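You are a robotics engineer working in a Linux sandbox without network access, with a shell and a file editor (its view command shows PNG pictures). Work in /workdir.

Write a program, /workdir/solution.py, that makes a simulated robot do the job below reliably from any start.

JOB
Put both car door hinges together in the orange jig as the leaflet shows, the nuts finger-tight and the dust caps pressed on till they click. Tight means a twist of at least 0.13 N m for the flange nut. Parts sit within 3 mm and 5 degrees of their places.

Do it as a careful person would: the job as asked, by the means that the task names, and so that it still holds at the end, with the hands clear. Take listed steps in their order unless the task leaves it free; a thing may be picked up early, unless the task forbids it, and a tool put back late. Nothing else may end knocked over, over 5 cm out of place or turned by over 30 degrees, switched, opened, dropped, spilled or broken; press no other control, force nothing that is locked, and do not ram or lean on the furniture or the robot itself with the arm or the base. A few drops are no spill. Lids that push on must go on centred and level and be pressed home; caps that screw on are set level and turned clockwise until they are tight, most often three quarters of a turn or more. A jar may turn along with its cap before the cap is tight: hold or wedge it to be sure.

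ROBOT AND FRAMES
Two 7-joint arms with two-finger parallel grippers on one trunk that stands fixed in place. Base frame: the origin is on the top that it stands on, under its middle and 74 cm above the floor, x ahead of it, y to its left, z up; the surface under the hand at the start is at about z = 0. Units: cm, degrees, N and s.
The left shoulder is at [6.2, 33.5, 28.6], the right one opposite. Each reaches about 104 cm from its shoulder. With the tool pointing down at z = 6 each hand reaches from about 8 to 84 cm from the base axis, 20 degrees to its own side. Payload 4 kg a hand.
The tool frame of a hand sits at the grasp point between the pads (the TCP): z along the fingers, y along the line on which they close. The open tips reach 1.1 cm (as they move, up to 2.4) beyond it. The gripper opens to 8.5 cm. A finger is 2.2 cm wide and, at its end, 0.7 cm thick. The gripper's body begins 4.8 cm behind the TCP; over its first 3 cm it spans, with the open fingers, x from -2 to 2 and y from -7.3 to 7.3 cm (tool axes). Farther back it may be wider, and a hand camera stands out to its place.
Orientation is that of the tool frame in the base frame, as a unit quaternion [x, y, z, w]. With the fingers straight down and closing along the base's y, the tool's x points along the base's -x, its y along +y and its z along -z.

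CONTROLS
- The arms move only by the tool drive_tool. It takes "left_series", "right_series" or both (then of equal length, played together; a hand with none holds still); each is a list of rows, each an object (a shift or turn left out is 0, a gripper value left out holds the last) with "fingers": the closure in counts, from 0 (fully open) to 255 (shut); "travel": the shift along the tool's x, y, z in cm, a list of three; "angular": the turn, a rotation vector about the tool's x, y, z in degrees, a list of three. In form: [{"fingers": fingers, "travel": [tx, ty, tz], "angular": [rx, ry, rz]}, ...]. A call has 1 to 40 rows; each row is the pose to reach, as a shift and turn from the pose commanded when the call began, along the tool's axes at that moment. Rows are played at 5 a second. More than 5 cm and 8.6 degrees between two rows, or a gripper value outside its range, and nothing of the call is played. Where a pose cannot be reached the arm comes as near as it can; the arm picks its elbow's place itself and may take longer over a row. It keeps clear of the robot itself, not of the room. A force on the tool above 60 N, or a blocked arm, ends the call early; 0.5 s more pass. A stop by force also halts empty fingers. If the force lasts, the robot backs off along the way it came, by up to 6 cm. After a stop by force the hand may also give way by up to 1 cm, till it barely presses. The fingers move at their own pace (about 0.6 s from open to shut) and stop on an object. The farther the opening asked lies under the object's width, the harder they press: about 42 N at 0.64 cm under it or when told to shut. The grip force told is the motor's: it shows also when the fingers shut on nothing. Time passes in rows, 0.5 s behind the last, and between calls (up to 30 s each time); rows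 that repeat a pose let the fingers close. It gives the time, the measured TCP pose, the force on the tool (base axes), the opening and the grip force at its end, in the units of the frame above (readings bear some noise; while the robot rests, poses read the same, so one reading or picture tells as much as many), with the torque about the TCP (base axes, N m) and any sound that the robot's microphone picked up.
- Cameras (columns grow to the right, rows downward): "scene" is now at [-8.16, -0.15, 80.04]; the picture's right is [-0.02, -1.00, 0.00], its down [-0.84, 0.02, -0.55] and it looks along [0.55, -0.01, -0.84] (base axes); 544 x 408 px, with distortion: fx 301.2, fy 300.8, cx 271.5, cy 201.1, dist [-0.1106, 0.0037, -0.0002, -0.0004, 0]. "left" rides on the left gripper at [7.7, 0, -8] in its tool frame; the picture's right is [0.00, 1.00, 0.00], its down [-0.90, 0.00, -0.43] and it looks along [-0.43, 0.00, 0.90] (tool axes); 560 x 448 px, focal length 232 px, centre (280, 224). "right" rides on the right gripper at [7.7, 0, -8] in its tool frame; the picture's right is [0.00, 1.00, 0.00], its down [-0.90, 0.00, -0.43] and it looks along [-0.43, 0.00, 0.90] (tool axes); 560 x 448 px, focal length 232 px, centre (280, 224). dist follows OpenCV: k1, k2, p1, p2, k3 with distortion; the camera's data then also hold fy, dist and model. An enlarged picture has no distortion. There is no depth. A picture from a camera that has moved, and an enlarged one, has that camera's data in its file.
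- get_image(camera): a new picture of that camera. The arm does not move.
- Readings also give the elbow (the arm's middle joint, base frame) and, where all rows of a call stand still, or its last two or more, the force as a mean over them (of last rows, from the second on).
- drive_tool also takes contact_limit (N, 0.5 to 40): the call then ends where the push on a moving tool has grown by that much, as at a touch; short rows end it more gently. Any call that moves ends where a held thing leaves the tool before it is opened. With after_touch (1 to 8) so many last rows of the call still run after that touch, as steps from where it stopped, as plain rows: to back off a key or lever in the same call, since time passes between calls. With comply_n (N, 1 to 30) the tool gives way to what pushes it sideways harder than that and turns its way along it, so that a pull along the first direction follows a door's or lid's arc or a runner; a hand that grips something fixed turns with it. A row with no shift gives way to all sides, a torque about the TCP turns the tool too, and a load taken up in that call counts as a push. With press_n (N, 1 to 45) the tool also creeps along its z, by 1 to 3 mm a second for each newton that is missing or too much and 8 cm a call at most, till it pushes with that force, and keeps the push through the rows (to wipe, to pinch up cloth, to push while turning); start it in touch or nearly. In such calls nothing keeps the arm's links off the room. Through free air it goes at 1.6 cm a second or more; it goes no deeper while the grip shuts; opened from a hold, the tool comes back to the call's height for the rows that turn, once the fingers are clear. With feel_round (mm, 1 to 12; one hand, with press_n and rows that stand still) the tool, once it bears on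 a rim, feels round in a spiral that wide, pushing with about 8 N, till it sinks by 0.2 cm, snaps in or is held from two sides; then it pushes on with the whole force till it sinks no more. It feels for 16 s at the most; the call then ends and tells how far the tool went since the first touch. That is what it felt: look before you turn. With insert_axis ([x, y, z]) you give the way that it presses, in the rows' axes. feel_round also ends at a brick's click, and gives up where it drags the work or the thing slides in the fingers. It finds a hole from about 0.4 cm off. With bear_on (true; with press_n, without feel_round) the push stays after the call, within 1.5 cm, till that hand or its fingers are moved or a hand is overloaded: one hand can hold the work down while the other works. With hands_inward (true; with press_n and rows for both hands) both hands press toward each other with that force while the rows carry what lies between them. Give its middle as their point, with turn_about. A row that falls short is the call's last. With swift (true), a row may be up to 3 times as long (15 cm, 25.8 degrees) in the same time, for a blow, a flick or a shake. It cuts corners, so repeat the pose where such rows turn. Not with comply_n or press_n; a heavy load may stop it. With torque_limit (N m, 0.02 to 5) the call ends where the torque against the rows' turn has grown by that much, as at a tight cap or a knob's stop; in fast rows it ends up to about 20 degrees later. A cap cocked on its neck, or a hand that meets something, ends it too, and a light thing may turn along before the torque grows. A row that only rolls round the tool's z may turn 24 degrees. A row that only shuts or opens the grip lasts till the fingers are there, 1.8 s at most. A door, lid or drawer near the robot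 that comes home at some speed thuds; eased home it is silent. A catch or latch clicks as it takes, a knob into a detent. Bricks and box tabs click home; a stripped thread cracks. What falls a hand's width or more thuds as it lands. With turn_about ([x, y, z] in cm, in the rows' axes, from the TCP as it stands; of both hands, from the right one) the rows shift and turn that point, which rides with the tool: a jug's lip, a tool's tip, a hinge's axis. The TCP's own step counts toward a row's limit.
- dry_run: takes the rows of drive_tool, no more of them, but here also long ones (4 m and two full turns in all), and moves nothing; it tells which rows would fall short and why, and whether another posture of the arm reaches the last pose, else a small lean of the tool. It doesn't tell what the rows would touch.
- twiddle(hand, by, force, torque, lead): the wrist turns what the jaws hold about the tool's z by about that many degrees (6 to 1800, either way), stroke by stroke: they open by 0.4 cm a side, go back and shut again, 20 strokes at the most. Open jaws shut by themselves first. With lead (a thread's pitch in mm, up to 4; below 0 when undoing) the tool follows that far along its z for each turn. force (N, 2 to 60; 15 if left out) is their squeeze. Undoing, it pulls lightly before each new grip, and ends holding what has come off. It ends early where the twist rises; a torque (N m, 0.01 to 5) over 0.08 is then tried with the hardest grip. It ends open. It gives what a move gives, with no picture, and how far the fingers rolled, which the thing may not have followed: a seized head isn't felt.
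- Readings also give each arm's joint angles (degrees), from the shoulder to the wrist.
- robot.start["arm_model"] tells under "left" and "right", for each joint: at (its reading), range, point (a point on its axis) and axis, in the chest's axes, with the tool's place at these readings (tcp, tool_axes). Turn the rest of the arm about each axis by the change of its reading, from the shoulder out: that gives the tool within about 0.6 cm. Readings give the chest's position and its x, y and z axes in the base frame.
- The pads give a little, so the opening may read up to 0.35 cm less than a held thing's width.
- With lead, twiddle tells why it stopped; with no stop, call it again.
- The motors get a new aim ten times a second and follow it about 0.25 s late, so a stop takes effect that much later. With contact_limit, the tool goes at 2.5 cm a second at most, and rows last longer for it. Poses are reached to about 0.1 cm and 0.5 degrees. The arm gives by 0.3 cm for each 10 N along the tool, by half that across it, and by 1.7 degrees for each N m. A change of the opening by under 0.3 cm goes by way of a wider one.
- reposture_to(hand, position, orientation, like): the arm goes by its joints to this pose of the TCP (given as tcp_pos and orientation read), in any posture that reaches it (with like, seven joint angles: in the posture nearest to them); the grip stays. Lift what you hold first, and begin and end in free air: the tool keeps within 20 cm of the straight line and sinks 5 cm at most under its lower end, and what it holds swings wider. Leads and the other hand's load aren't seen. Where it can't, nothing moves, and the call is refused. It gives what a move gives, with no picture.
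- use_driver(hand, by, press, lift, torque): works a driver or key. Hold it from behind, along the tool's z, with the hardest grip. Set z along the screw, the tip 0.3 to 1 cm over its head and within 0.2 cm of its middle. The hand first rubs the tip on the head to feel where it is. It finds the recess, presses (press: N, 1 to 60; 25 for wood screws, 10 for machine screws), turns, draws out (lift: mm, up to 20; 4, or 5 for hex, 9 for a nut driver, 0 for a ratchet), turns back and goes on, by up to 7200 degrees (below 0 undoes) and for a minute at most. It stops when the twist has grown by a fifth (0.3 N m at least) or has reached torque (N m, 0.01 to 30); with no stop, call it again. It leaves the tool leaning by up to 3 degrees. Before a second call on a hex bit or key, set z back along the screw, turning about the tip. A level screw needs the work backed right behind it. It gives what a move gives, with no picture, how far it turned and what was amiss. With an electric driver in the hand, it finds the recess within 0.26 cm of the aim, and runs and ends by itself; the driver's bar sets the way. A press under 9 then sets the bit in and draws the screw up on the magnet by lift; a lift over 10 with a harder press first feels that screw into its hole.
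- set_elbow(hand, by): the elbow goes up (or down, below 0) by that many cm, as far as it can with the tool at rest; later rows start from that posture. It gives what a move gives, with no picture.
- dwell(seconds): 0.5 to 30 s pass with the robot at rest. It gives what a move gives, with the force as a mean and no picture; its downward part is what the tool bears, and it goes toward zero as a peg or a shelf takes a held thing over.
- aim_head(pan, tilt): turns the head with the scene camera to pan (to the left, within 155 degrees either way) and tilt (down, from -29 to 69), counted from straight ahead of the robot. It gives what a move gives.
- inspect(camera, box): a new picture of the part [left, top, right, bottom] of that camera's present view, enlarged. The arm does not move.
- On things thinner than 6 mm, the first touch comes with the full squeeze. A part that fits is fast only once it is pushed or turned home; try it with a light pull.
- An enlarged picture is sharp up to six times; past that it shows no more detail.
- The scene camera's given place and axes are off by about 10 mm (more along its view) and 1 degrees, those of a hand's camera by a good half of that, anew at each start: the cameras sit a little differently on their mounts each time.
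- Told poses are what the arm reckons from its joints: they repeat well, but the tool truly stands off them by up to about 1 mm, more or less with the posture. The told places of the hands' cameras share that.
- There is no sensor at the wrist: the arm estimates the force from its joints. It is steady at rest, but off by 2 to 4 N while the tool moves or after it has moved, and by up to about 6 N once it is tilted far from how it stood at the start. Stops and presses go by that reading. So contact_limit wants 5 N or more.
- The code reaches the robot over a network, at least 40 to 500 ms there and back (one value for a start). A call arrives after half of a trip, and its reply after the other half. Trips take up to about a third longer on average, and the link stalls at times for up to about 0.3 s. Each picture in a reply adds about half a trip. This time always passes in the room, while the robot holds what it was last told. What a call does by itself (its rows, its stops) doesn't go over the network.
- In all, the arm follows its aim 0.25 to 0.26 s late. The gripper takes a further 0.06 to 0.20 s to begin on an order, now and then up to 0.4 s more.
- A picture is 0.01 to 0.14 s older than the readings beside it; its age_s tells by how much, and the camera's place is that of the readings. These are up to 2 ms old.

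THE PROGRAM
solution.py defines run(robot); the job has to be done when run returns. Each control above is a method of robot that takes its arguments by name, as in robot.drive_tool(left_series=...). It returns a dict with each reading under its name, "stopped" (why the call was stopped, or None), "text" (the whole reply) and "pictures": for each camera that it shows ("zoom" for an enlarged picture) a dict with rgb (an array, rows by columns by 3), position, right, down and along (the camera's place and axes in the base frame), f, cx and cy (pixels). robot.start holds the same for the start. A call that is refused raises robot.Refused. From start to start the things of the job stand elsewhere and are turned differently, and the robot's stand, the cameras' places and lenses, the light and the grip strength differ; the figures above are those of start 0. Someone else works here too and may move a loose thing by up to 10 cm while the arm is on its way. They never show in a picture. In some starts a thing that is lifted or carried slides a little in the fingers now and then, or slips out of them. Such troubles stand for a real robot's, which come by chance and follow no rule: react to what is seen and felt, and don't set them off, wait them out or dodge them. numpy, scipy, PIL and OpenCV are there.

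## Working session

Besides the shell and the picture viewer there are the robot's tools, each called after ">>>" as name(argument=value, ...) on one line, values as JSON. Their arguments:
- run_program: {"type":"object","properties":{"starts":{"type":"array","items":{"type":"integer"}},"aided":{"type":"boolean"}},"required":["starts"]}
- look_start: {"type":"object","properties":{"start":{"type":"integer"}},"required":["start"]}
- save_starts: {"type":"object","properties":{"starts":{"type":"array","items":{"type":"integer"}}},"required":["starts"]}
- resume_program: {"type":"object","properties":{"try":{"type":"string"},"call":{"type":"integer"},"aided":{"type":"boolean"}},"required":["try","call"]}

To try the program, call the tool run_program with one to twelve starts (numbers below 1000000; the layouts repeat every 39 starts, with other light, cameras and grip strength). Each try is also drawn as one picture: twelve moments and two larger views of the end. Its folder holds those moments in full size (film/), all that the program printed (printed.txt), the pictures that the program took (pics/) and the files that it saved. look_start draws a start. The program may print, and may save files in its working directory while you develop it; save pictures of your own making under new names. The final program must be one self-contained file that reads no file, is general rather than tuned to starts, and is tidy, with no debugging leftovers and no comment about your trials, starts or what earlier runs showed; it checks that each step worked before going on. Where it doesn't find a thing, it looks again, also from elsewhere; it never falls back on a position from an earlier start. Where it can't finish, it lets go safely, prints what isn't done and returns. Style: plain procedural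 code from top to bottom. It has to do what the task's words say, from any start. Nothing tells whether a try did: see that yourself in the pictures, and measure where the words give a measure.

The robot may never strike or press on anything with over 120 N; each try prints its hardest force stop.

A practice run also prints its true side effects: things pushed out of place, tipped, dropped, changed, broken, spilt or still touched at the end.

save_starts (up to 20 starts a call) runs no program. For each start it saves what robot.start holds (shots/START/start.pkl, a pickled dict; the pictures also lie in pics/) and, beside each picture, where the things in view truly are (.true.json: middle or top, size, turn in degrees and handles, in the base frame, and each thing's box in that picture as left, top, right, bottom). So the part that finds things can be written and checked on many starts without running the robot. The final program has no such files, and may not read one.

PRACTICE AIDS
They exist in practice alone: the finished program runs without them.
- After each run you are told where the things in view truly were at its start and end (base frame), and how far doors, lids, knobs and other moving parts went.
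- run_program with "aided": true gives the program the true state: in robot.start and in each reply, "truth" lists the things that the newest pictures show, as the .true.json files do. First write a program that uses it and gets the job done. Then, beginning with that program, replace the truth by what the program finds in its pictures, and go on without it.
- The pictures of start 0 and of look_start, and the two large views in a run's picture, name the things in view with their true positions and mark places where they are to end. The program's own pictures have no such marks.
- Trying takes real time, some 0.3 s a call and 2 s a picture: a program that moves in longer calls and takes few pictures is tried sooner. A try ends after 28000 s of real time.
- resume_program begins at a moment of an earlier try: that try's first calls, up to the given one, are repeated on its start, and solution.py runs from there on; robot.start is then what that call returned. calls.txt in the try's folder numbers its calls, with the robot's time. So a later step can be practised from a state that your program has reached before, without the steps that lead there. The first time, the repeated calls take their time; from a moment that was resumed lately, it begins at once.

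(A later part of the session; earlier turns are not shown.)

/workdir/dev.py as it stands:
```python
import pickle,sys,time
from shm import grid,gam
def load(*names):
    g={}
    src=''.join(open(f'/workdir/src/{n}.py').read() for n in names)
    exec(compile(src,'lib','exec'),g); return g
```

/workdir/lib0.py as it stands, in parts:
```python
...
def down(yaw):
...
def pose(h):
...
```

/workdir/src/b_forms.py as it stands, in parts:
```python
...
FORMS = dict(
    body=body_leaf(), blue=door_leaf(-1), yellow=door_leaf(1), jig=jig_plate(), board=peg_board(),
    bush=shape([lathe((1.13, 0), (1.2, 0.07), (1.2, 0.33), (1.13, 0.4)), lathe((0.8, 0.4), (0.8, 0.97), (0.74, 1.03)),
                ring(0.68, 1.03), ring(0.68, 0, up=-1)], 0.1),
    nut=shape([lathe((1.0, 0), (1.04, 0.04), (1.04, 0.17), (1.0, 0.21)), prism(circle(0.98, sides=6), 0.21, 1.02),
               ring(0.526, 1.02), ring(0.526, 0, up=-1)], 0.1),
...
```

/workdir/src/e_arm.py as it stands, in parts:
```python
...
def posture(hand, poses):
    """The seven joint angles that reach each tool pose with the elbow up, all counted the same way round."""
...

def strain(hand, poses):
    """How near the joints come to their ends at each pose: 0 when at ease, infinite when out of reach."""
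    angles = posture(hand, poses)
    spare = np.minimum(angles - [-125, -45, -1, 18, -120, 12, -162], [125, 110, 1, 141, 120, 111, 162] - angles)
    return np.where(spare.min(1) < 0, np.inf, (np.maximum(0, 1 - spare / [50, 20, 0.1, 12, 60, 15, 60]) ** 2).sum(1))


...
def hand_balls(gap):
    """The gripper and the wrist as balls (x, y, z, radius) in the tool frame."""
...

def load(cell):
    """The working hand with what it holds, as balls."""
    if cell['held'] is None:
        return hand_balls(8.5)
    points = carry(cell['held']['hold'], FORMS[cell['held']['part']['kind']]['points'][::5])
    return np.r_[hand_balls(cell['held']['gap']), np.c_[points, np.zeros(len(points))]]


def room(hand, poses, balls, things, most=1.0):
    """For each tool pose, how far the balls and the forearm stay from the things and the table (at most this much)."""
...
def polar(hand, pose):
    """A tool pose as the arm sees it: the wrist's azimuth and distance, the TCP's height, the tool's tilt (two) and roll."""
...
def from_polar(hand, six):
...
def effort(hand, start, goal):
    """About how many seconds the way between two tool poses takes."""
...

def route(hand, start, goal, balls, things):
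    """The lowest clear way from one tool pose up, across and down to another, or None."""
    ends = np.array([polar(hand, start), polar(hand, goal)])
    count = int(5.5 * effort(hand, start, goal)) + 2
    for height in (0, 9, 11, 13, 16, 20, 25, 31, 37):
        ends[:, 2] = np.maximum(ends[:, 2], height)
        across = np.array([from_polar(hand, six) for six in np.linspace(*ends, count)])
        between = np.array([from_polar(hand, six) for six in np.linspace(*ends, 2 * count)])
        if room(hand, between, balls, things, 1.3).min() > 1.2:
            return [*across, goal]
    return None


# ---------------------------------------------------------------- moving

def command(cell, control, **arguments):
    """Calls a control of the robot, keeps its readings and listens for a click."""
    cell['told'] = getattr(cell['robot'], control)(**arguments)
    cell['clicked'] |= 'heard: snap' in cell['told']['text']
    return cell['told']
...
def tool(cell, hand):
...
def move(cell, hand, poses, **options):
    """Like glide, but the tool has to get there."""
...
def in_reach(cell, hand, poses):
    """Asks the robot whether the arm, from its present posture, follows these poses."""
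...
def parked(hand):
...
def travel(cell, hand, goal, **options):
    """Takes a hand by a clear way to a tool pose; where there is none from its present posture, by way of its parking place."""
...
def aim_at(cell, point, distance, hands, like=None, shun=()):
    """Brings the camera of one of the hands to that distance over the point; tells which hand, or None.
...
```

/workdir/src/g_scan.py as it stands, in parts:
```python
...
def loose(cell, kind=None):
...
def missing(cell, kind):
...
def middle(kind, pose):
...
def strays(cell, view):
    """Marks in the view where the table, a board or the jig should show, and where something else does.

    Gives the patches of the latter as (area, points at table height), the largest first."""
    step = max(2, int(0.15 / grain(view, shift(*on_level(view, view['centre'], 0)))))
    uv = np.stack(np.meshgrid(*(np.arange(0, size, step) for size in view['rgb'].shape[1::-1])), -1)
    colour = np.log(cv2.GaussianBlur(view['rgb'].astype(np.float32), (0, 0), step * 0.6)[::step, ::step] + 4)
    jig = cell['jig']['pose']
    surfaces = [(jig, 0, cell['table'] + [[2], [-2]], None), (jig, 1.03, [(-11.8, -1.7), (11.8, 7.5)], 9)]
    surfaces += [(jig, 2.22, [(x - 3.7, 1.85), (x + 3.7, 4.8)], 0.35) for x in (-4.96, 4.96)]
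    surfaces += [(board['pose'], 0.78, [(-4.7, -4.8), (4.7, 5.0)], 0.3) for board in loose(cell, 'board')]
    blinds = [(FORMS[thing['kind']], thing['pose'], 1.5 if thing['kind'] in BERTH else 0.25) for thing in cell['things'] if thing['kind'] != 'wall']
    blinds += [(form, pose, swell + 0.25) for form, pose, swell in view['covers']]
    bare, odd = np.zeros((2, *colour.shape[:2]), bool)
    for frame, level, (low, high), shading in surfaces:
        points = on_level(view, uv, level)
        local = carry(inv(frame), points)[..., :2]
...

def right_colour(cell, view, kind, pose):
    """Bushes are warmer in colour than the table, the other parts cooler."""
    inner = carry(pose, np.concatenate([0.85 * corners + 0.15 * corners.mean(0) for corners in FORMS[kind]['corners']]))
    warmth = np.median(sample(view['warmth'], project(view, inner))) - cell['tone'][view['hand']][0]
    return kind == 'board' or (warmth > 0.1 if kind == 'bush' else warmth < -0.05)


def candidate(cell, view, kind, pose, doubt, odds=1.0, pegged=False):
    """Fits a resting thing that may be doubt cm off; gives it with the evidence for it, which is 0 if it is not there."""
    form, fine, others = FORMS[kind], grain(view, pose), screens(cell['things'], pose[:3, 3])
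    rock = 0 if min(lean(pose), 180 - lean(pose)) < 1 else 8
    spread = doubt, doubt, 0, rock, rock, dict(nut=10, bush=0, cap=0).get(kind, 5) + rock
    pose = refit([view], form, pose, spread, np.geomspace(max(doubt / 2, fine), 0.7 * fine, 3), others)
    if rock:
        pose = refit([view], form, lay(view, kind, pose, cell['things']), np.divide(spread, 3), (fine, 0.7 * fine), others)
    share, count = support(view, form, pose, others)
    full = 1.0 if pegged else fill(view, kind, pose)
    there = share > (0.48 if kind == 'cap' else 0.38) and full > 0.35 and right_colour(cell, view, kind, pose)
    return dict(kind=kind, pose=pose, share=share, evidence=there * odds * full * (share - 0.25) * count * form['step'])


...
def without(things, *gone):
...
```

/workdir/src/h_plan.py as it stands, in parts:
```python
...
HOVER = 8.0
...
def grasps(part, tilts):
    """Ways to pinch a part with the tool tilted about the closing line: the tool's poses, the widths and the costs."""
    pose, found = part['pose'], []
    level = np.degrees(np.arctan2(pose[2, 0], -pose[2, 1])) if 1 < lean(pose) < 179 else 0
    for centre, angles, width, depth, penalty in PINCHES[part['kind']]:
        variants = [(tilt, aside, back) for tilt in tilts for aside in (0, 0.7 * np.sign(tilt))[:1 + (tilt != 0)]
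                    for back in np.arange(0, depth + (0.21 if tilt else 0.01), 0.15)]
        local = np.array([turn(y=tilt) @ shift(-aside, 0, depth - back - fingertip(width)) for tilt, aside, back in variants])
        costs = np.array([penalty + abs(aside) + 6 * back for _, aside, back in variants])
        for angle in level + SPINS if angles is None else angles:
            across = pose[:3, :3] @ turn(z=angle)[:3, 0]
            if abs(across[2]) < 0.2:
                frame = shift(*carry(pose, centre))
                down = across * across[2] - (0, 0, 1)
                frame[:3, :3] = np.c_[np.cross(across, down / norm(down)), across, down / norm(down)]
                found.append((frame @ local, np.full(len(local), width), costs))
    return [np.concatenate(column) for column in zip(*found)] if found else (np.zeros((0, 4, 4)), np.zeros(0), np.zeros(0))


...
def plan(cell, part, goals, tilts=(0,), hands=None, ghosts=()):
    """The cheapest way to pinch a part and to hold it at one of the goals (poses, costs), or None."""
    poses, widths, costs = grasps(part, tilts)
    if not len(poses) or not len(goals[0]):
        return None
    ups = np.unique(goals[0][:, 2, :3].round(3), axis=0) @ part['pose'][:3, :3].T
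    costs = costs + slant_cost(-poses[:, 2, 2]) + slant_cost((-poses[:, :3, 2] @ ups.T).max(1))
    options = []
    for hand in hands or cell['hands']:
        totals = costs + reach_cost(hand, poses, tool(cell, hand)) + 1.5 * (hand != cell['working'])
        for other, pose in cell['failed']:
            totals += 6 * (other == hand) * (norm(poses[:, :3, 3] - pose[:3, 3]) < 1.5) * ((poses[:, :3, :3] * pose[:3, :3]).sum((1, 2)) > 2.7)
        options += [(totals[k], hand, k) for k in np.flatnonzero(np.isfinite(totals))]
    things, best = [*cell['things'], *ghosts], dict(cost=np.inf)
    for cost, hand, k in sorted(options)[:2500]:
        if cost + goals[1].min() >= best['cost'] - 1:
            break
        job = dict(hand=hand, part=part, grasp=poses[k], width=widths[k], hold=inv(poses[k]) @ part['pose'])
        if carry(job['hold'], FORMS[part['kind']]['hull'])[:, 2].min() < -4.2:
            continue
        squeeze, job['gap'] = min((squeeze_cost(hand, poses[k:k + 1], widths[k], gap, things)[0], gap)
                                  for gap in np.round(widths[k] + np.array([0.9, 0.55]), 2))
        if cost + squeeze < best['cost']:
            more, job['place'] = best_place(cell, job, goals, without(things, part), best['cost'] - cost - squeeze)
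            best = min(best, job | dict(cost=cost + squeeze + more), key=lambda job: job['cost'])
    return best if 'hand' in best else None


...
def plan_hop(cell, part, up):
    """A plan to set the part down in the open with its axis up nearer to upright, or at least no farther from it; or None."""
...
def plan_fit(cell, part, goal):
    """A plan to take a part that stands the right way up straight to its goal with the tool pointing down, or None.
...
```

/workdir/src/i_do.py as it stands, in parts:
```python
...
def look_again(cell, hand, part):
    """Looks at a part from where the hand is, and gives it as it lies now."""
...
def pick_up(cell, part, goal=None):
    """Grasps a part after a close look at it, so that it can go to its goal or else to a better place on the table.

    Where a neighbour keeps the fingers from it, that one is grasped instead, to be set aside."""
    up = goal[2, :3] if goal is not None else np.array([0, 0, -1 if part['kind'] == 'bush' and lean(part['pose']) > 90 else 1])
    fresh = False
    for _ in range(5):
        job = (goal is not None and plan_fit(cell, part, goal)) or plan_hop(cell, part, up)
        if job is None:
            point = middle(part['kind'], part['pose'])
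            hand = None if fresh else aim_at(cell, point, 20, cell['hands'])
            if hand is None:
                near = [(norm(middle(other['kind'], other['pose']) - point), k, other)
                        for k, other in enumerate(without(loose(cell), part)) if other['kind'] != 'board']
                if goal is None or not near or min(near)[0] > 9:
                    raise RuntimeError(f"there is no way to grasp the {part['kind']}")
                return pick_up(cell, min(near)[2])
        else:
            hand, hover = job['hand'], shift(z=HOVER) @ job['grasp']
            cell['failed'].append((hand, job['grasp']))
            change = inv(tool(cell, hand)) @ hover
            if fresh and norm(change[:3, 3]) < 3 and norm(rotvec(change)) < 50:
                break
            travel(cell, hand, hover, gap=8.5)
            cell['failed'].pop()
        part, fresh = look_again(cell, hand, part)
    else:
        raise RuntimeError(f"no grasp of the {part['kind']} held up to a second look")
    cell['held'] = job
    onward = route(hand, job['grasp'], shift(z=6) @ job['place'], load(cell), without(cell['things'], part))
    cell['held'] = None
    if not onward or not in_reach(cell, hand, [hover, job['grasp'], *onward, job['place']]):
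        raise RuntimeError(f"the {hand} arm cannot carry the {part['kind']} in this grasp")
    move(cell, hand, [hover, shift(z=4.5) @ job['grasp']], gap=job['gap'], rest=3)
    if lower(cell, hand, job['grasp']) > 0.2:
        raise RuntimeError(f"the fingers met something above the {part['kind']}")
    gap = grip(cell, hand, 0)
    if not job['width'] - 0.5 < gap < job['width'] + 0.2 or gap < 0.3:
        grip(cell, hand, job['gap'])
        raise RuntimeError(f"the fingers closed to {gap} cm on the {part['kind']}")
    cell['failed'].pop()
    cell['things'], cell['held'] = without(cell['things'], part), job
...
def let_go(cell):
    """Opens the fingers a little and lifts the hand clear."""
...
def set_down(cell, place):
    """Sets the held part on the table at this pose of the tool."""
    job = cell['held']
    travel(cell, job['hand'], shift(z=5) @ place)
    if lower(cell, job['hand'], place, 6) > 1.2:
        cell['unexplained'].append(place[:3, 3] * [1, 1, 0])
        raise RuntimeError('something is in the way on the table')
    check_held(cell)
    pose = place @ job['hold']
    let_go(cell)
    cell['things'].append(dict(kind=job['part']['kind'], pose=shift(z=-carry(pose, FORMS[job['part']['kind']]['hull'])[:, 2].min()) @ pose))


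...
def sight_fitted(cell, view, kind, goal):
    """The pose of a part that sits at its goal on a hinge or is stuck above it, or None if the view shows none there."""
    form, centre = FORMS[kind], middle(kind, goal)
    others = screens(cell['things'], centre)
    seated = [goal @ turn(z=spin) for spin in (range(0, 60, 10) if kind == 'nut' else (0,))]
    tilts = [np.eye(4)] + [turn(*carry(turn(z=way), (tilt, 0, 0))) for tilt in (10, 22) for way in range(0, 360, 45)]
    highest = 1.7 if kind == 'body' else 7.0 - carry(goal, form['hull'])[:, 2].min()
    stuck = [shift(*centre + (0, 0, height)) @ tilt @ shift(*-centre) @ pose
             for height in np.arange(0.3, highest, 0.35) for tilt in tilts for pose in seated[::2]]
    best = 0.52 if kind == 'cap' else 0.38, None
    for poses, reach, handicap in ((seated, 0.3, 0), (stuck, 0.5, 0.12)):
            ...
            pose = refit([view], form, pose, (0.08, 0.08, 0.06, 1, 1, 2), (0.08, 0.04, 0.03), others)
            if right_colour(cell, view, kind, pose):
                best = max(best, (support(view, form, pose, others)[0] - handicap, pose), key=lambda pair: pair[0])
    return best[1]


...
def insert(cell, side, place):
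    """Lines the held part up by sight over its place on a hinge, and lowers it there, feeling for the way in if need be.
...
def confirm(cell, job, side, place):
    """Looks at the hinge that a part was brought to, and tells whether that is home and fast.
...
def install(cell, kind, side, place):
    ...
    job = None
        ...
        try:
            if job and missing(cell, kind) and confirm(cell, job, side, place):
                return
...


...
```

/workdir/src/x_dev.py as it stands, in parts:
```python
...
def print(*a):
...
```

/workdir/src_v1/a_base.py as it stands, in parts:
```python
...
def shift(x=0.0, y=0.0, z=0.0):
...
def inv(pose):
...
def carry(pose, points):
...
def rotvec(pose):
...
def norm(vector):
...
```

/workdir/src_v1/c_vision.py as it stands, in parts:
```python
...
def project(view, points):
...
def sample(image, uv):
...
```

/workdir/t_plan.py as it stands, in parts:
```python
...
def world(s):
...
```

```bash
cd /workdir && python3 - <<'E'
import pickle,glob
s=pickle.load(open(sorted(glob.glob('shots/*/start.pkl'))[0],'rb'))
print(s['arm_model']['left']['range'],s['arm_model']['right']['range'])
E
sed -n '74,100p' runs/019_start84/log.txt | cut -c1-200
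```

```text
[[-175.0, 175.0], [-126.0, 126.0], [-175.0, 175.0], [2.0, 145.0], [-175.0, 175.0], [-117.0, 117.0], [-175.0, 175.0]] [[-175.0, 175.0], [-126.0, 126.0], [-175.0, 175.0], [2.0, 145.0], [-175.0, 175.0], [-117.0, 117.0], [-175.0, 175.0]]
 205 167.9   scan: board0.78 bush0.67 bush0.67 blue0.62 body0.72 nut0.67 body0.64 nut0.44 yellow0.67 nut0.66 nut0.45 board0.71 bush0.72 bush0.68 odd [[-20.0, -22.0, 0.0], [44.0, 56.0, 0.0], [-7.0, 17.
 211 175.0 drive l 24  [3.65, 62.47, 11.7] F [2.0, -0.0, 1.0] g 8.51 J [-74, 25, 0, 123, 27, 48, -27]  
 215 179.0 drive l 17  [-7.75, 60.12, 10.61] F [1.0, -2.0, 2.0] g 8.51 J [-74, 33, 28, 118, 12, 50, -89]  
 216 179.0 VIEW 20 call 87 search left 26
 216 179.0   scan: board0.78 bush0.67 bush0.67 blue0.62 body0.72 nut0.67 body0.64 nut0.44 yellow0.67 nut0.66 nut0.45 board0.71 bush0.72 bush0.68 cap0.60 odd [[-20.0, -22.0, 0.0], [44.0, 56.0, 0.0], [-
 222 185.9 drive l 24  [54.58, 41.24, 54.62] F [-3.0, -0.0, -0.0] g 8.51 J [-23, 2, -16, 72, 4, 71, -12]  
 224 187.3 drive l 4  [57.46, 26.85, 62.09] F [-4.0, -1.0, 1.0] g 8.51 J [-14, 3, -23, 62, 2, 70, -1]  
 228 192.6 drive r 23  [3.34, -55.27, 35.04] F [-0.0, -0.0, 1.0] g 8.51 J [-27, -26, 29, 116, 27, 86, -69]  
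 230 192.6 VIEW 21 call 93 search right 60
 230 192.6   scan: board0.78 bush0.67 bush0.67 body0.72 nut0.67 body0.64 nut0.44 yellow0.67 nut0.66 nut0.45 board0.71 bush0.72 bush0.68 cap0.60 blue0.62 odd [[-20.0, -22.0, 0.0], [44.0, 56.0, 0.0], [-
 233 196.4 drive r 13  [35.83, -65.07, 36.03] F [-2.0, 0.0, 0.0] g 8.51 J [-21, 19, 39, 77, -12, 88, -62]  
 234 196.4 VIEW 22 call 96 search right 60
 235 196.4   scan: nut0.67 body0.64 nut0.44 yellow0.67 nut0.66 nut0.45 board0.71 bush0.72 bush0.68 cap0.60 board0.56 body0.55 blue0.53 bush0.72 bush0.72 odd [[-20.0, -22.0, 0.0], [44.0, 56.0, 0.0], [-
 235 196.4 INSTALL body -1 call 96
 235 196.4   plan yellow [16.39, -25.31, -0.0] h-171 l0 right cost 9.1 w0.6 g1.5 tilt 30/30 False
 241 202.7 drive r 23  [21.18, -20.11, 18.62] F [-1.0, -0.0, 1.0] g 8.51 J [36, 13, -16, 123, 10, 66, -15]  
 244 205.4 drive r 11  [11.65, -21.93, 12.58] F [1.0, 1.0, 2.0] g 8.51 J [60, 23, -30, 136, 19, 56, -6]  
 245 205.4 VIEW 23 call 100 look_again right 18
 246 205.4   scan: body0.64 nut0.44 nut0.66 nut0.45 board0.71 bush0.72 bush0.68 cap0.60 board0.56 body0.55 blue0.53 bush0.72 bush0.72 yellow0.60 nut0.57 odd [[-20.0, -22.0, 0.0], [44.0, 56.0, 0.0], [-
 246 205.4   plan yellow [16.39, -25.34, -0.0] h-170 l0 right cost 8.1 w0.6 g1.5 tilt 40/40 False
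 246 205.4 >> Trying anew: the right arm cannot carry the yellow in this grasp.
 248 208.1 drive r 3  [11.53, -21.93, 13.03] F [-0.0, 0.0, 1.0] g 8.51 J [59, 22, -30, 136, 18, 57, -5]  
 249 208.1   plan body [33.19, -15.41, 0.0] h-53 l0 left cost 7.2 w6.32 g7.22 tilt 0/0 True
 254 213.8 drive r 19  [57.4, -26.83, 62.11] F [-0.0, 0.0, 0.0] g 8.51 J [12, 2, 6, 63, -1, 70, 1]  
 259 219.8 drive l 23  [35.11, -14.01, 11.97] F [-1.0, 0.0, 1.0] g 8.51 J [34, 52, -47, 78, 39, 67, 58]  
 261 219.8 VIEW 24 call 106 look_again left 18
 261 219.8   scan: nut0.66 nut0.45 board0.71 bush0.72 bush0.68 cap0.60 board0.56 body0.55 blue0.53 bush0.72 bush0.72 yellow0.60 nut0.57 body0.63 cap0.82 odd [[-20.0, -22.0, 0.0], [44.0, 56.0, 0.0], [-
```

```bash
cd /workdir && export OMP_NUM_THREADS=1 OPENBLAS_NUM_THREADS=1 && grep -n "VIEW\|scan:" runs/019_start84/log.txt | sed -n '26,36p' | cut -c1-330; python3 t_view.py o 019_start84:17 019_start84:18 019_start84:19 019_start84:20 019_start84:21 019_start84:23
```

```text
48: 146 115.8   scan: board0.80 bush0.58 bush0.78 board0.78 bush0.67 bush0.67 blue0.62 body0.72 nut0.67 body0.64 nut0.44 yellow0.67 nut0.66 nut0.51 odd [[32.0, 55.0, 0.0], [-20.0, -22.0, 0.0], [-7.0, 15.0, -0.0]]
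52: 158 128.4 VIEW 13 call 61 search right 26
53: 158 128.4   scan: board0.80 bush0.58 bush0.78 board0.78 bush0.67 bush0.67 blue0.62 body0.72 nut0.67 body0.64 nut0.44 yellow0.67 nut0.66 nut0.45 odd [[32.0, 55.0, 0.0], [-20.0, -22.0, 0.0], [-7.0, 16.0, 0.0]]
57: 171 140.9 VIEW 14 call 67 search left 26
58: 172 140.9   scan: board0.80 bush0.58 bush0.78 board0.78 bush0.67 bush0.67 blue0.62 body0.72 nut0.67 body0.64 nut0.44 yellow0.67 nut0.66 nut0.45 odd [[-20.0, -22.0, 0.0], [-7.0, 16.0, 0.0]]
60: 176 144.6 VIEW 15 call 70 search left 60
61: 177 144.6   scan: board0.78 bush0.67 bush0.67 blue0.62 body0.72 nut0.67 body0.64 nut0.44 yellow0.67 nut0.66 nut0.45 board0.71 bush0.72 bush0.68 odd [[-20.0, -22.0, 0.0], [-7.0, 16.0, 0.0], [43.0, 55.0, 0.0]]
63: 181 149.2 VIEW 16 call 73 search left 26
64: 183 149.2   scan: board0.78 bush0.67 bush0.67 blue0.62 body0.72 nut0.67 body0.64 nut0.44 yellow0.67 nut0.66 nut0.45 board0.71 bush0.72 bush0.68 odd [[-20.0, -22.0, 0.0], [-7.0, 16.0, 0.0], [44.0, 56.0, 0.0]]
66: 188 154.3 VIEW 17 call 76 search left 60
67: 190 154.3   scan: board0.78 bush0.67 bush0.67 blue0.62 body0.72 nut0.67 body0.64 nut0.44 yellow0.67 nut0.66 nut0.45 board0.71 bush0.72 bush0.68 odd [[-20.0, -22.0, 0.0], [44.0, 56.0, 0.0], [15.0, 55.0, -0.0], [-7.0, 17.0, -0.0], [-15.0, 55.0, 0.0]]
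```

View /tmp/m.png

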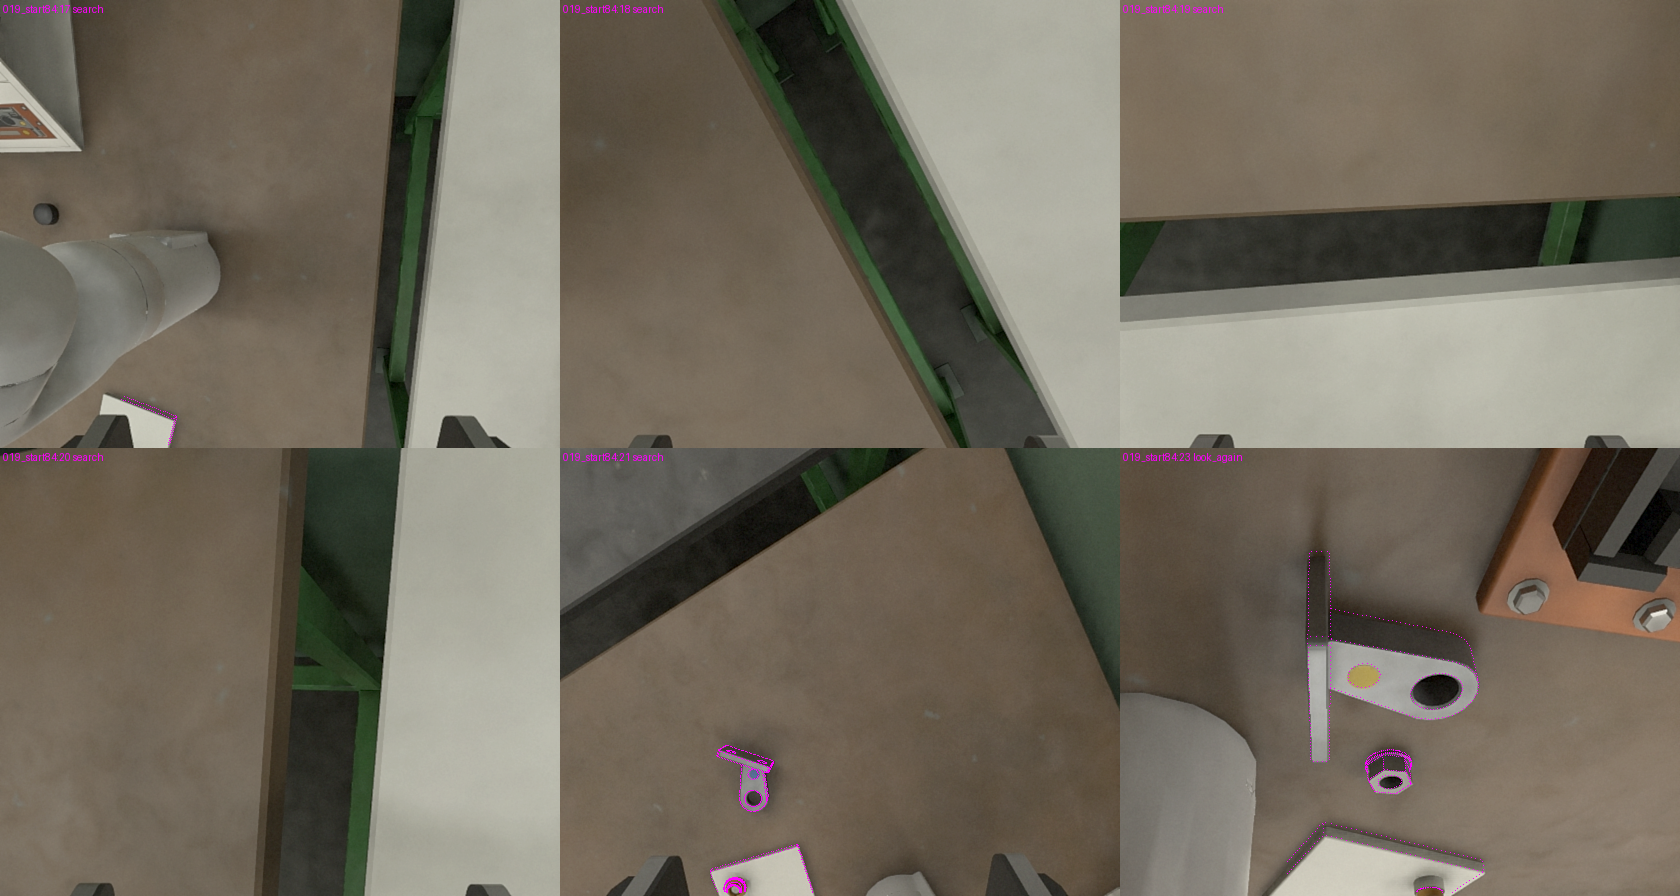

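```bash
cd /workdir && export OMP_NUM_THREADS=1 OPENBLAS_NUM_THREADS=1 && sed -n '20,51p' src/d_find.py && python3 - <<'E'
import pickle,glob,numpy as np
for f in sorted(glob.glob('runs/01[5-9]*/v005.pkl'))+sorted(glob.glob('runs/01[34]*/col.pkl')):
    d=pickle.load(open(f,'rb')); j=[t for t in d['things'] if t['kind']=='jig'][0]['pose']
    print(f, np.round(d.get('table',0),1).tolist(), j[:2,3].round(1), np.degrees(np.arctan2(j[1,0],j[0,0])).round())
E
python3 - <<'E'
import sys; sys.argv=['x']
import os; os.chdir('/workdir'); sys.path.insert(0,'/workdir')
from t_plan import *
P=[]
for s in range(39):
    c=world(s); q=np.array([carry(inv(c['jig']['pose']),middle(t['kind'],t['pose']))[:2] for t in loose(c)]); P.append(q)
    print(s,q.min(0).round(),q.max(0).round(),end=' | ')
P=np.concatenate(P); print(P.min(0),P.max(0))
E
```

```text
        if 18 < max(sides) < 34 and 6 < min(sides) < 18 and norm(centre) < 90:
            angle += 90 * (sides[0] < sides[1])
            poses = [shift(*centre) @ turn(z=angle + half + more) @ shift(y=-2.9) for half in (0, 180) for more in range(-12, 13, 3)]
            pose = hunt(view, FORMS['jig'], poses, 5, 0.35)[0][1]
            poses = [shift(z=z) @ pose @ turn(z=more) for z in (-1.5, -0.5, 0.5, 1.5) for more in (-1.5, 0, 1.5)]
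            pose = hunt(view, FORMS['jig'], poses, 2, 0.15)[0][1]
            pose = refit([view], FORMS['jig'], pose, (1, 1, 1, 1, 1, 2), (0.2, 0.15, 0.1, 0.07, 0.05))
            best = max(best, (support(view, FORMS['jig'], pose)[0], pose), key=lambda pair: pair[0])
    return best[1]


def find_leaflet(view, jig):
    """The score and the pose (or None) of the leaflet: a bright face behind the jig, darker all round."""
    face = shift(y=-9.3) @ turn(x=61.1)
    rim = np.array([(x, 0, 0, 1) for x in np.arange(-20, 21)] + [(21 * s, y, -s, 0) for s in (-1, 1) for y in np.arange(1, 22)], float)
    inner, outer = (carry(face, np.c_[rim[:, :2] + away * rim[:, 2:], np.zeros(len(rim))]) for away in (0.7, -0.9))
    light = np.log(ndimage.maximum_filter(view['smooth'].min(2), 2) + 10)
    places = carry(jig, np.stack(np.meshgrid(np.arange(-25, 25, 0.8), np.arange(18, 48, 0.8), 0), -1).reshape(-1, 3)) * [1, 1, 0]
    best = 0.25, None
    for angle in heading(jig) + np.arange(-24, 25, 2):
        inside, outside = (project(view, places[:, None] + carry(turn(z=angle), points)) for points in (inner, outer))
        scores = (np.clip(sample(light, inside) - sample(light, outside), -0.3, 0.8) * within(view, outside)).mean(1)
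        best = max(best, (scores.max(), shift(*places[scores.argmax()]) @ turn(z=angle)), key=lambda pair: pair[0])
    return best


def table_bounds(view, jig):
    """The corners (low and high x and y in the jig's frame) of as much of the table as the view shows."""
    plain = np.abs(cv2.GaussianBlur(view['warmth'], (0, 0), 1.5) - table_tone(view)[0] - 0.05) < 0.17
    patches = ndimage.label(ndimage.binary_opening(plain, np.ones((5, 5))))[0]
    rows, cols = np.nonzero(patches == np.bincount(patches.ravel())[1:].argmax() + 1)
    return np.percentile(carry(inv(jig), on_level(view, np.c_[cols, rows], 0))[:, :2], [0.1, 99.9], axis=0)
runs/015_start64/v005.pkl [[-66.7, -33.0], [64.8, 52.1]] [25.4 -5. ] -90.0
runs/015_start70/v005.pkl [[-65.7, -32.4], [65.5, 53.2]] [25.3 -5. ] -90.0
runs/018_start70/v005.pkl [[-65.7, -32.4], [65.5, 53.2]] [25.4 -5. ] -90.0
runs/019_start114/v005.pkl [[-66.0, -32.7], [66.1, 53.5]] [20.5  5. ] -90.0
runs/019_start78/v005.pkl [[-65.9, -32.8], [64.5, 52.7]] [55.  -9.7] 0.0
runs/019_start84/v005.pkl [[-66.6, -34.0], [67.8, 49.9]] [24.6 -9.9] 90.0
runs/019_start99/v005.pkl [[-65.0, -32.6], [65.4, 52.3]] [25.4  5. ] -90.0
runs/013_start26/col.pkl 0 [20.3 -9.8] -91.0
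runs/013_start9/col.pkl 0 [55.   9.7] 180.0
runs/014_start39/col.pkl [[-66.8, -33.3], [66.9, 54.0]] [54.9 -9.6] 0.0
runs/014_start40/col.pkl [[-67.6, -33.2], [66.8, 52.5]] [25.4 -0. ] -90.0
runs/014_start43/col.pkl [[-66.0, -32.8], [66.7, 52.7]] [20.4  4.9] -90.0
runs/014_start45/col.pkl [[-63.7, -32.2], [63.7, 51.8]] [ 24.6 -10.1] 90.0
runs/014_start49/col.pkl [[-65.3, -33.4], [66.8, 53.3]] [54.9  9.5] -180.0
runs/014_start60/col.pkl [[-67.9, -33.6], [66.5, 53.7]] [25.4  5. ] -90.0
runs/014_start67/col.pkl [[-66.4, -32.7], [65.0, 52.2]] [25.4  0.1] -90.0
runs/014_start75/col.pkl [[-65.0, -32.6], [65.2, 52.6]] [20.5  5.1] -90.0
0 [-43. -11.] [35. 22.] | 1 [-36.  -9.] [33. 29.] | 2 [-34. -13.] [32. 17.] | 3 [-25. -19.] [36. 19.] | 4 [-33. -17.] [27. 18.] | 5 [-35. -12.] [30. 22.] | 6 [-34. -17.] [37. 26.] | 7 [-43. -17.] [40. 16.] | 8 [-39. -16.] [36. 20.] | 9 [-28. -10.] [30. 26.] | 10 [-39. -13.] [32. 16.] | 11 [-41. -18.] [43. 16.] | 12 [-36. -12.] [35. 16.] | 13 [-32. -12.] [38. 24.] | 14 [-47.  -9.] [33. 20.] | 15 [-45. -21.] [40. 17.] | 16 [-43. -15.] [34. 22.] | 17 [-38.  -4.] [37. 19.] | 18 [-31.  -9.] [37. 22.] | 19 [-27. -13.] [39. 24.] | 20 [-40.  -7.] [34. 24.] | 21 [-35. -15.] [47. 18.] | 22 [-37. -14.] [34. 21.] | 23 [-34. -14.] [31. 19.] | 24 [-32. -15.] [36. 16.] | 25 [-32.  -8.] [45. 18.] | 26 [-41.  -7.] [33. 18.] | 27 [-36. -14.] [41. 19.] | 28 [-36. -17.] [35. 19.] | 29 [-36. -12.] [45. 27.] | 30 [-35. -12.] [34. 23.] | 31 [-33. -10.] [31. 20.] | 32 [-36. -12.] [32. 16.] | 33 [-36. -12.] [46. 21.] | 34 [-39. -11.] [33. 26.] | 35 [-35. -15.] [44. 20.] | 36 [-36. -11.] [36. 21.] | 37 [-36. -16.] [25. 19.] | 38 [-36. -12.] [41. 17.] | [-46.90637793 -21.46567361] [47.21249896 28.59301881]
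```

```bash
cd /workdir && rm -rf src_v2 && cp -r src src_v2 && python3 - <<'E'
def sub(f,a,b):
    s=open(f).read(); assert s.count(a)==1,(f,a,s.count(a)); open(f,'w').write(s.replace(a,b))
f='src/e_arm.py'
sub(f,'''def strain(hand, poses):
    """How near the joints come to their ends at each pose: 0 when at ease, infinite when out of reach."""
    angles = posture(hand, poses)
    spare = np.minimum(angles - [-125, -45, -1, 18, -120, 12, -162], [125, 110, 1, 141, 120, 111, 162] - angles)
    return np.where(spare.min(1) < 0, np.inf, (np.maximum(0, 1 - spare / [50, 20, 0.1, 12, 60, 15, 60]) ** 2).sum(1))
''','''def spare(hand, poses):
    """How many degrees each joint has left at each pose, up to limits somewhat short of its ends."""
    angles = posture(hand, poses)
    return np.minimum(angles - [-125, -45, -1, 18, -120, 12, -162], [125, 110, 1, 141, 120, 111, 162] - angles)


def strain(hand, poses):
    """How near the joints come to their limits at each pose: 0 when at ease, infinite when out of reach."""
    left = spare(hand, poses)
    return np.where(left.min(1) < 0, np.inf, (np.maximum(0, 1 - left / [50, 20, 0.1, 12, 60, 15, 60]) ** 2).sum(1))
''')
sub(f,'''def load(cell):
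    """The working hand with what it holds, as balls."""
    if cell['held'] is None:
        return hand_balls(8.5)
    points = carry(cell['held']['hold'], FORMS[cell['held']['part']['kind']]['points'][::5])
    return np.r_[hand_balls(cell['held']['gap']), np.c_[points, np.zeros(len(points))]]
''','''def load(job):
    """The hand with the part of a job in it, or with none, as balls."""
    if job is None:
        return hand_balls(8.5)
    points = carry(job['hold'], FORMS[job['part']['kind']]['points'][::5])
    return np.r_[hand_balls(job['gap']), np.c_[points, np.zeros(len(points))]]
''')
s=open(f).read(); a=s.index('def route('); b=s.index('# ---------------------------------------------------------------- moving')
s=s[:a]+'''def route(hand, start, goal, balls, things):
    """The lowest clear way within reach from one tool pose up, across and down to another, or None.

    Where need be, the arm draws in or reaches out while it goes up and down."""
    ends = np.array([polar(hand, start), polar(hand, goal)])
    count = 2 * int(5.5 * effort(hand, start, goal)) + 3
    least = min(-3, spare(hand, np.array([start, goal]))[:, [3, 5]].min() - 1)
    for out in (0, -8, 6, -18):
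        for height in (0, 9, 11, 13, 16, 20, 25, 31, 37):
            vias = [six + (0, out, height - six[2], 0, 0, 0) if six[2] < height else six for six in ends]
            across = np.array([from_polar(hand, six) for six in np.linspace(*vias, count)])
            legs = np.array([from_polar(hand, six) for six in np.linspace(ends, vias, 8).reshape(-1, 6)])
            if spare(hand, across)[:, [3, 5]].min() > least and room(hand, across, balls, things, 1.3).min() > 1.2 \\
                    and (out == 0 or room(hand, legs, balls, things).min() > 0.1):
                return [*across[::2], goal]
    return None


'''+s[b:]
s=s.replace("load(cell)","load(cell['held'])")
open(f,'w').write(s)

f='src/g_scan.py'
sub(f,"cell['table'] + [[2], [-2]]","cell['table'] + [[4.5], [-4.5]]")
sub(f,'''def right_colour(cell, view, kind, pose):
    """Bushes are warmer in colour than the table, the other parts cooler."""
    inner = carry(pose, np.concatenate([0.85 * corners + 0.15 * corners.mean(0) for corners in FORMS[kind]['corners']]))
    warmth = np.median(sample(view['warmth'], project(view, inner))) - cell['tone'][view['hand']][0]
    return kind == 'board' or (warmth > 0.1 if kind == 'bush' else warmth < -0.05)
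''','''def colour_odds(cell, view, kind, pose):
    """How well the colour suits a kind: bushes are warmer than the table and the other parts cooler; caps are dark and nuts bright."""
    inner = project(view, carry(pose, np.concatenate([0.8 * corners + 0.2 * corners.mean(0) for corners in FORMS[kind]['corners']])))
    warmth = np.median(sample(view['warmth'], inner)) - cell['tone'][view['hand']][0]
    dark = np.percentile(sample(view['smooth'], inner)[..., 1], 80) < np.median(view['smooth'][::8, ::8, 1])
    suits = kind == 'board' or (warmth > 0.1 if kind == 'bush' else warmth < -0.05)
    return suits * (0.35 if kind == ('nut' if dark else 'cap') else 1.0)
''')
sub(f,'''    there = share > (0.48 if kind == 'cap' else 0.38) and full > 0.35 and right_colour(cell, view, kind, pose)
    return dict(kind=kind, pose=pose, share=share, evidence=there * odds * full * (share - 0.25) * count * form['step'])''',
'''    odds *= (share > (0.48 if kind == 'cap' else 0.38) and full > 0.35) * colour_odds(cell, view, kind, pose)
    return dict(kind=kind, pose=pose, share=share, evidence=odds * full * (share - 0.25) * count * form['step'])''')

f='src/h_plan.py'
sub(f,"for back in np.arange(0, depth + (0.21 if tilt else 0.01), 0.15)]","for back in np.arange(0, depth + 0.01, 0.1 if depth < 0.4 else 0.15)]")
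sub(f,"penalty + abs(aside) + 6 * back for","penalty + abs(aside) + 5 * (back / depth) ** 2 for")
sub(f,'''            totals += 6 * (other == hand) * (norm(poses[:, :3, 3] - pose[:3, 3]) < 1.5) * ((poses[:, :3, :3] * pose[:3, :3]).sum((1, 2)) > 2.7)
''','''            alike = (poses[:, :3, :3] * pose[:3, :3]).sum(1) > 0.95
            totals += (other == hand) * (norm(poses[:, :3, 3] - pose[:3, 3]) < 2) * (alike @ [0, 2, 3] + 1)
''')

f='src/i_do.py'
sub(f,"if right_colour(cell, view, kind, pose):","if colour_odds(cell, view, kind, pose):")
s=open(f).read(); a=s.index('    fresh = False\n'); b=s.index("    move(cell, hand, [hover, shift(z=4.5) @ job['grasp']]")
s=s[:a]+'''    fresh = False
    for _ in range(10):
        job = (goal is not None and plan_fit(cell, part, goal)) or plan_hop(cell, part, up)
        if job is None:
            point = middle(part['kind'], part['pose'])
            hand = None if fresh else aim_at(cell, point, 20, cell['hands'])
            if hand is None:
                near = [(norm(middle(other['kind'], other['pose']) - point), k, other)
                        for k, other in enumerate(without(loose(cell), part)) if other['kind'] != 'board']
                if goal is None or not near or min(near)[0] > 9:
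                    raise RuntimeError(f"there is no way to grasp the {part['kind']}")
                return pick_up(cell, min(near)[2])
        else:
            hand, hover = job['hand'], shift(z=HOVER) @ job['grasp']
            cell['failed'].append((hand, job['grasp']))
            onward = route(hand, shift(z=4) @ job['grasp'], shift(z=5) @ job['place'], load(job), without(cell['things'], part))
            if not onward or not route(hand, parked(hand), hover, load(None), cell['things']):
                continue
            change = inv(tool(cell, hand)) @ hover
            if fresh and norm(change[:3, 3]) < 3 and norm(rotvec(change)) < 50:
                if in_reach(cell, hand, [hover, job['grasp'], *onward, job['place']]):
                    break
                continue
            travel(cell, hand, hover, gap=8.5)
            cell['failed'].pop()
        part, fresh = look_again(cell, hand, part)
    else:
        raise RuntimeError(f"no grasp of the {part['kind']} held up to a second look")
'''+s[b:]
open(f,'w').write(s)
sub(f,'''    pose = place @ job['hold']
    let_go(cell)
''','''    pose, job['on table'] = place @ job['hold'], True
    let_go(cell)
''')
sub(f,"if job and missing(cell, kind) and confirm(cell, job, side, place):","if job and 'on table' not in job and confirm(cell, job, side, place):")
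E
export OMP_NUM_THREADS=1 OPENBLAS_NUM_THREADS=1
(python3 t_scan.py s 9 26 39 40 43 45 49 60 67 75 > /tmp/scan.txt 2>&1 &) ; python3 t_plan.py $(seq 0 38) 2>&1 | cut -c1-330; cat /tmp/scan.txt
```

```text
0 body:r5 body:[r11 w6.32 30/30 d-0.0]r3 bush:r7 bush:[r10 w1.58 20/20 d-0.0]r3 blue:r3 yellow:r4 bush:r4 bush:[r8 w2.38 20/20 d0.0]r3 nut:r3 nut:[r4 w1.7 10/10 d-0.0]r2 cap:r2 cap:r3 3s
1 body:r4 body:r5 bush:l3 bush:[r6 w1.58 10/10 d-0.0]l3 blue:r3 yellow:l3 bush:r4 bush:[l7 w2.38 10/10 d0.0]l4 nut:r6w2.04 nut:l2 cap:[l8 w2.49 10/10 d-0.0]l2 cap:l3 3s
2 body:l5 body:r6 bush:r3 bush:l3 blue:l3 yellow:l4 bush:r4 bush:l4 nut:r2 nut:[r6 w1.7 10/10 d-0.0]r2 cap:r2 cap:l3 1s
3 body:l3 body:l4 bush:r3 bush:- blue:l7w5.32 yellow:l4 bush:r3 bush:- nut:r2 nut:r3 cap:r2 cap:[l7 w2.49 20/20 d-0.0]r2 1s
4 body:r4 body:l5 bush:r3 bush:l3 blue:r4 yellow:l4 bush:r4 bush:l4 nut:r2 nut:[r12 w1.7 30/30 d-0.0]l2 cap:[r6 w2.49 10/10 d-0.0]l2 cap:[r6 w2.49 10/10 d-0.0]l2 2s
5 body:r4 body:[l7 w0.58 10/10 d-0.0]r4 bush:l3 bush:[r6 w1.58 10/10 d-0.0]l3 blue:l4 yellow:r6 bush:r4 bush:[l7 w2.38 10/10 d0.0]r4 nut:r3 nut:[l7 w1.7 10/10 d-0.0]l3 cap:r2 cap:l2 4s
6 body:l7w6.32 body:r7 bush:l6 bush:- blue:- yellow:[r10 w0.6 30/30 d-0.0]l4 bush:[l6 w2.38 10/10 d0.0]l3 bush:r4 nut:l3 nut:[l4 w1.7 10/10 d-0.0]r2 cap:l2 cap:r3 3s
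7 body:l4 body:l7 bush:l4 bush:l3 blue:l3 yellow:l3 bush:l4 bush:[l7 w2.38 10/10 d0.0]l4 nut:r3 nut:[l8 w1.7 20/20 d-0.0]l3 cap:r2 cap:r4 1s
8 body:l6 body:l6 bush:r10t bush:[l6 w1.58 10/10 d-0.0]l3 blue:r3 yellow:l4 bush:r4 bush:r7 nut:r2 nut:l2 cap:[r6 w2.49 20/20 d-0.0]r2 cap:l3 3s
9 body:l5 body:[l13 w1.18 30/30 d-0.0]l4 bush:[l5 w1.58 10/10 d-0.0]l2 bush:l3 blue:l3 yellow:l4 bush:[l5 w2.38 10/10 d0.0]l4 bush:l7 nut:l3 nut:[l4 w1.7 10/10 d-0.0]l2 cap:[l6 w2.49 20/20 d-0.0]l2 cap:l2 1s
10 body:[l6 w0.58 20/20 d-0.0]l5 body:[l13 w6.32 40/40 d-0.0]l6 bush:l2 bush:- blue:[l4 w0.6 10/10 d-0.0]l4 yellow:l4 bush:l4 bush:l4 nut:l3 nut:[l9 w1.7 30/30 d-0.0]l2 cap:l3 cap:l3 1s
11 body:l4 body:r6 bush:r3 bush:[l7 w1.58 10/10 d-0.0]l3 blue:r4 yellow:l3 bush:r4 bush:[l8 w2.38 20/20 d0.0]r4 nut:l2 nut:[r6 w1.7 10/10 d-0.0]r3 cap:l3 cap:r3 3s
12 body:l4 body:r11w1.18 bush:l3 bush:r5 blue:r4 yellow:r2 bush:r4 bush:l4 nut:r2 nut:l2 cap:r2 cap:r4 1s
13 body:l6 body:l4 bush:l4 bush:- blue:[r12 w5.32 10/10 d-0.0]l8 yellow:r3 bush:[r9 w2.38 20/20 d0.0]r4 bush:l4 nut:r2 nut:r2 cap:l3 cap:l3 1s
14 body:l11w1.18 body:l5 bush:l3 bush:l3 blue:[r8 w0.6 10/10 d-0.0]r4 yellow:l3 bush:l4 bush:l4 nut:[l7 w1.7 10/10 d-0.0]l2 nut:l3 cap:l2 cap:r2 1s
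15 body:l4 body:l7 bush:r3 bush:r5 blue:[r6 w0.6 10/10 d-0.0]l3 yellow:l4 bush:r4 bush:r5 nut:r3 nut:l3 cap:[r7 w2.49 10/10 d-0.0]l2 cap:[r6 w2.49 10/10 d-0.0]l2 1s
16 body:r6 body:l4 bush:r3 bush:[l7 w1.58 10/10 d-0.0]l3 blue:l4 yellow:l3 bush:r4 bush:[r8 w2.38 20/20 d0.0]r4 nut:l2 nut:r2 cap:r3 cap:r4 3s
17 body:r4 body:r6 bush:r3 bush:l3 blue:r3 yellow:l3 bush:r4 bush:l4 nut:r2 nut:[r7 w1.7 10/10 d-0.0]r2 cap:r2 cap:[r16 w2.49 20/20 d-0.0]l2 7s
18 body:r5 body:l4 bush:r3 bush:l3 blue:r3 yellow:r3 bush:r4 bush:[l6 w2.38 10/10 d0.0]l4 nut:l2 nut:r3 cap:r2 cap:r3 1s
19 body:r4 body:r4 bush:r4 bush:l3 blue:r3 yellow:l5 bush:r4 bush:l4 nut:l2 nut:[l6 w1.7 10/10 d-0.0]l2 cap:r2 cap:r2 1s
20 body:l4 body:l3 bush:[l6 w1.58 10/10 d-0.0]r2 bush:r4 blue:r3 yellow:r4 bush:r4 bush:[l8 w2.38 20/20 d0.0]r4 nut:l3 nut:l2 cap:l2 cap:r4 3s
21 body:l5 body:r6 bush:[r13 w1.58 20/20 d-0.0]r3 bush:l3 blue:l3 yellow:l3 bush:[r7 w2.38 10/10 d-0.0]l4 bush:r7 nut:l2 nut:[r7 w1.7 10/10 d-0.0]l3 cap:l3 cap:[l16 w2.49 30/60 d-0.0][l16 w2.49 30/60 d-0.0]r3 8s
22 body:l4 body:l4 bush:r3 bush:r4 blue:r5 yellow:l4 bush:r4 bush:r5 nut:l5t nut:[r13 w1.7 20/20 d-0.0]l2 cap:l2 cap:r2 2s
23 body:l4 body:l4 bush:r3 bush:r3 blue:l4 yellow:l4 bush:r4 bush:r5 nut:r3 nut:[l8 w1.7 20/20 d-0.0]r2 cap:l3 cap:[r7 w2.49 10/10 d-0.0]r2 1s
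24 body:l3 body:[l7 w0.58 10/10 d-0.0]l4 bush:r3 bush:l3 blue:l3 yellow:l3 bush:r4 bush:[l8 w2.38 10/10 d-0.0]r4 nut:[r7 w1.7 10/10 d-0.0]r2 nut:r4 cap:r2 cap:r3 2s
25 body:r4 body:r5 bush:l3 bush:r3 blue:l3 yellow:l2 bush:r4 bush:l4 nut:l3 nut:r3 cap:r3 cap:r5 0s
26 body:l4 body:l5 bush:r3 bush:[l9 w1.58 10/10 d-0.0]l3 blue:r3 yellow:l3 bush:r4 bush:- nut:l2 nut:[r6 w1.7 0/0 d0.0]l2 cap:r3 cap:FAIL 5s
27 body:l4 body:[r14 w6.32 30/30 d-0.0]r4 bush:r3 bush:l3 blue:[r7 w0.6 10/10 d-0.0]r4 yellow:r3 bush:r4 bush:l4 nut:l3 nut:[l7 w1.7 20/20 d-0.0]r3 cap:l3 cap:[l17 w2.49 30/60 d0.0][l17 w2.49 30/60 d-0.0]l3 5s
28 body:[r11 w6.32 20/20 d-0.0]l4 body:l4 bush:r6 bush:l3 blue:r3 yellow:l4 bush:r4 bush:r7 nut:[l6 w1.7 10/10 d-0.0]r2 nut:[r12 w2.04 20/27 d-0.0]r3 cap:r4 cap:r3 2s
29 body:l6 body:r5 bush:r3 bush:[l8 w1.58 10/10 d-0.0]l3 blue:r4 yellow:[r6 w0.6 10/10 d-0.0]l3 bush:r4 bush:[l7 w2.38 10/10 d0.0]l3 nut:r2 nut:FAIL cap:[r7 w2.49 10/10 d-0.0]l2 cap:r4 7s
30 body:l10w1.18 body:l5 bush:r3 bush:l3 blue:r4 yellow:l3 bush:r4 bush:[l7 w2.38 10/10 d0.0]l3 nut:r2 nut:l3 cap:l2 cap:l3 1s
31 body:r6 body:l5 bush:r3 bush:r4 blue:l4 yellow:l4 bush:r4 bush:r5 nut:l2 nut:l3 cap:r2 cap:r2 0s
32 body:r3 body:l7 bush:r3 bush:[l7 w1.58 10/10 d-0.0]r3 blue:l3 yellow:r4 bush:r4 bush:[r8 w2.38 10/10 d-0.0]r4 nut:l2 nut:- cap:l3 cap:[r6 w2.49 10/10 d-0.0]r3 1s
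33 body:r6 body:r4 bush:[r7 w1.58 10/10 d-0.0]r3 bush:l3 blue:r3 yellow:r5 bush:[r6 w2.38 10/10 d0.0]r4 bush:r7 nut:r2 nut:[r6 w1.7 20/20 d-0.0]r3 cap:l3 cap:[l15 w2.49 40/50 d0.0][l16 w2.49 50/40 d0.3]r2 5s
34 body:r4 body:r6 bush:[r10 w1.58 20/20 d-0.0]r3 bush:[r11 w1.58 20/20 d-0.0]r3 blue:r3 yellow:r4 bush:[r6 w2.38 20/20 d-0.0]r3 bush:[r9 w2.38 30/30 d0.0]r3 nut:r2 nut:[r10 w1.7 30/30 d-0.0]r2 cap:r3 cap:r3 4s
35 body:r6 body:r4 bush:r3 bush:l3 blue:r3 yellow:l3 bush:r4 bush:[l6 w2.38 10/10 d0.0]l4 nut:l3 nut:l3 cap:l3 cap:l3 1s
36 body:r4 body:l5 bush:l3 bush:[r7 w1.58 10/10 d-0.0]r4 blue:[r7 w0.6 20/20 d-0.0]r4 yellow:r3 bush:[r6 w2.38 10/10 d0.0]r4 bush:l4 nut:r3 nut:[r9 w2.04 0/0 d0.0][r9 w2.04 0/0 d0.0][r9 w2.04 0/0 d0.0][r9 w2.04 0/0 d0.0][r9 w2.04 0/0 d0.0] cap:r2 cap:l3 21s
37 body:r7 body:r6 bush:l3 bush:[r7 w1.58 10/10 d-0.0]r3 blue:l3 yellow:l4 bush:[r7 w2.38 10/10 d-0.0]r4 bush:l4 nut:r3 nut:l15t cap:r3 cap:[r16 w2.49 30/60 d0.0][l16 w2.49 40/50 d0.3]r3 8s
38 body:l6 body:l4 bush:r3 bush:[l7 w1.58 10/10 d-0.0]r3 blue:[l10 w5.32 10/10 d-0.0]r3 yellow:l3 bush:r4 bush:[l8 w2.38 20/20 d0.0]r4 nut:r2 nut:l2 cap:l2 cap:[l6 w2.49 10/10 d-0.0]l3 5s
Traceback (most recent call last):
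  File "/workdir/t_scan.py", line 45, in <module>
    view=rebuild(cell,v); t=time.time(); f=scan(cell,view); T.append(round(time.time()-t,1)); ims.append(draw(cell,view,f)); last=v['tag']
                                           ~~~~^^^^^^^^^^^
  File "lib", line 985, in scan
KeyError: 'lost'
```

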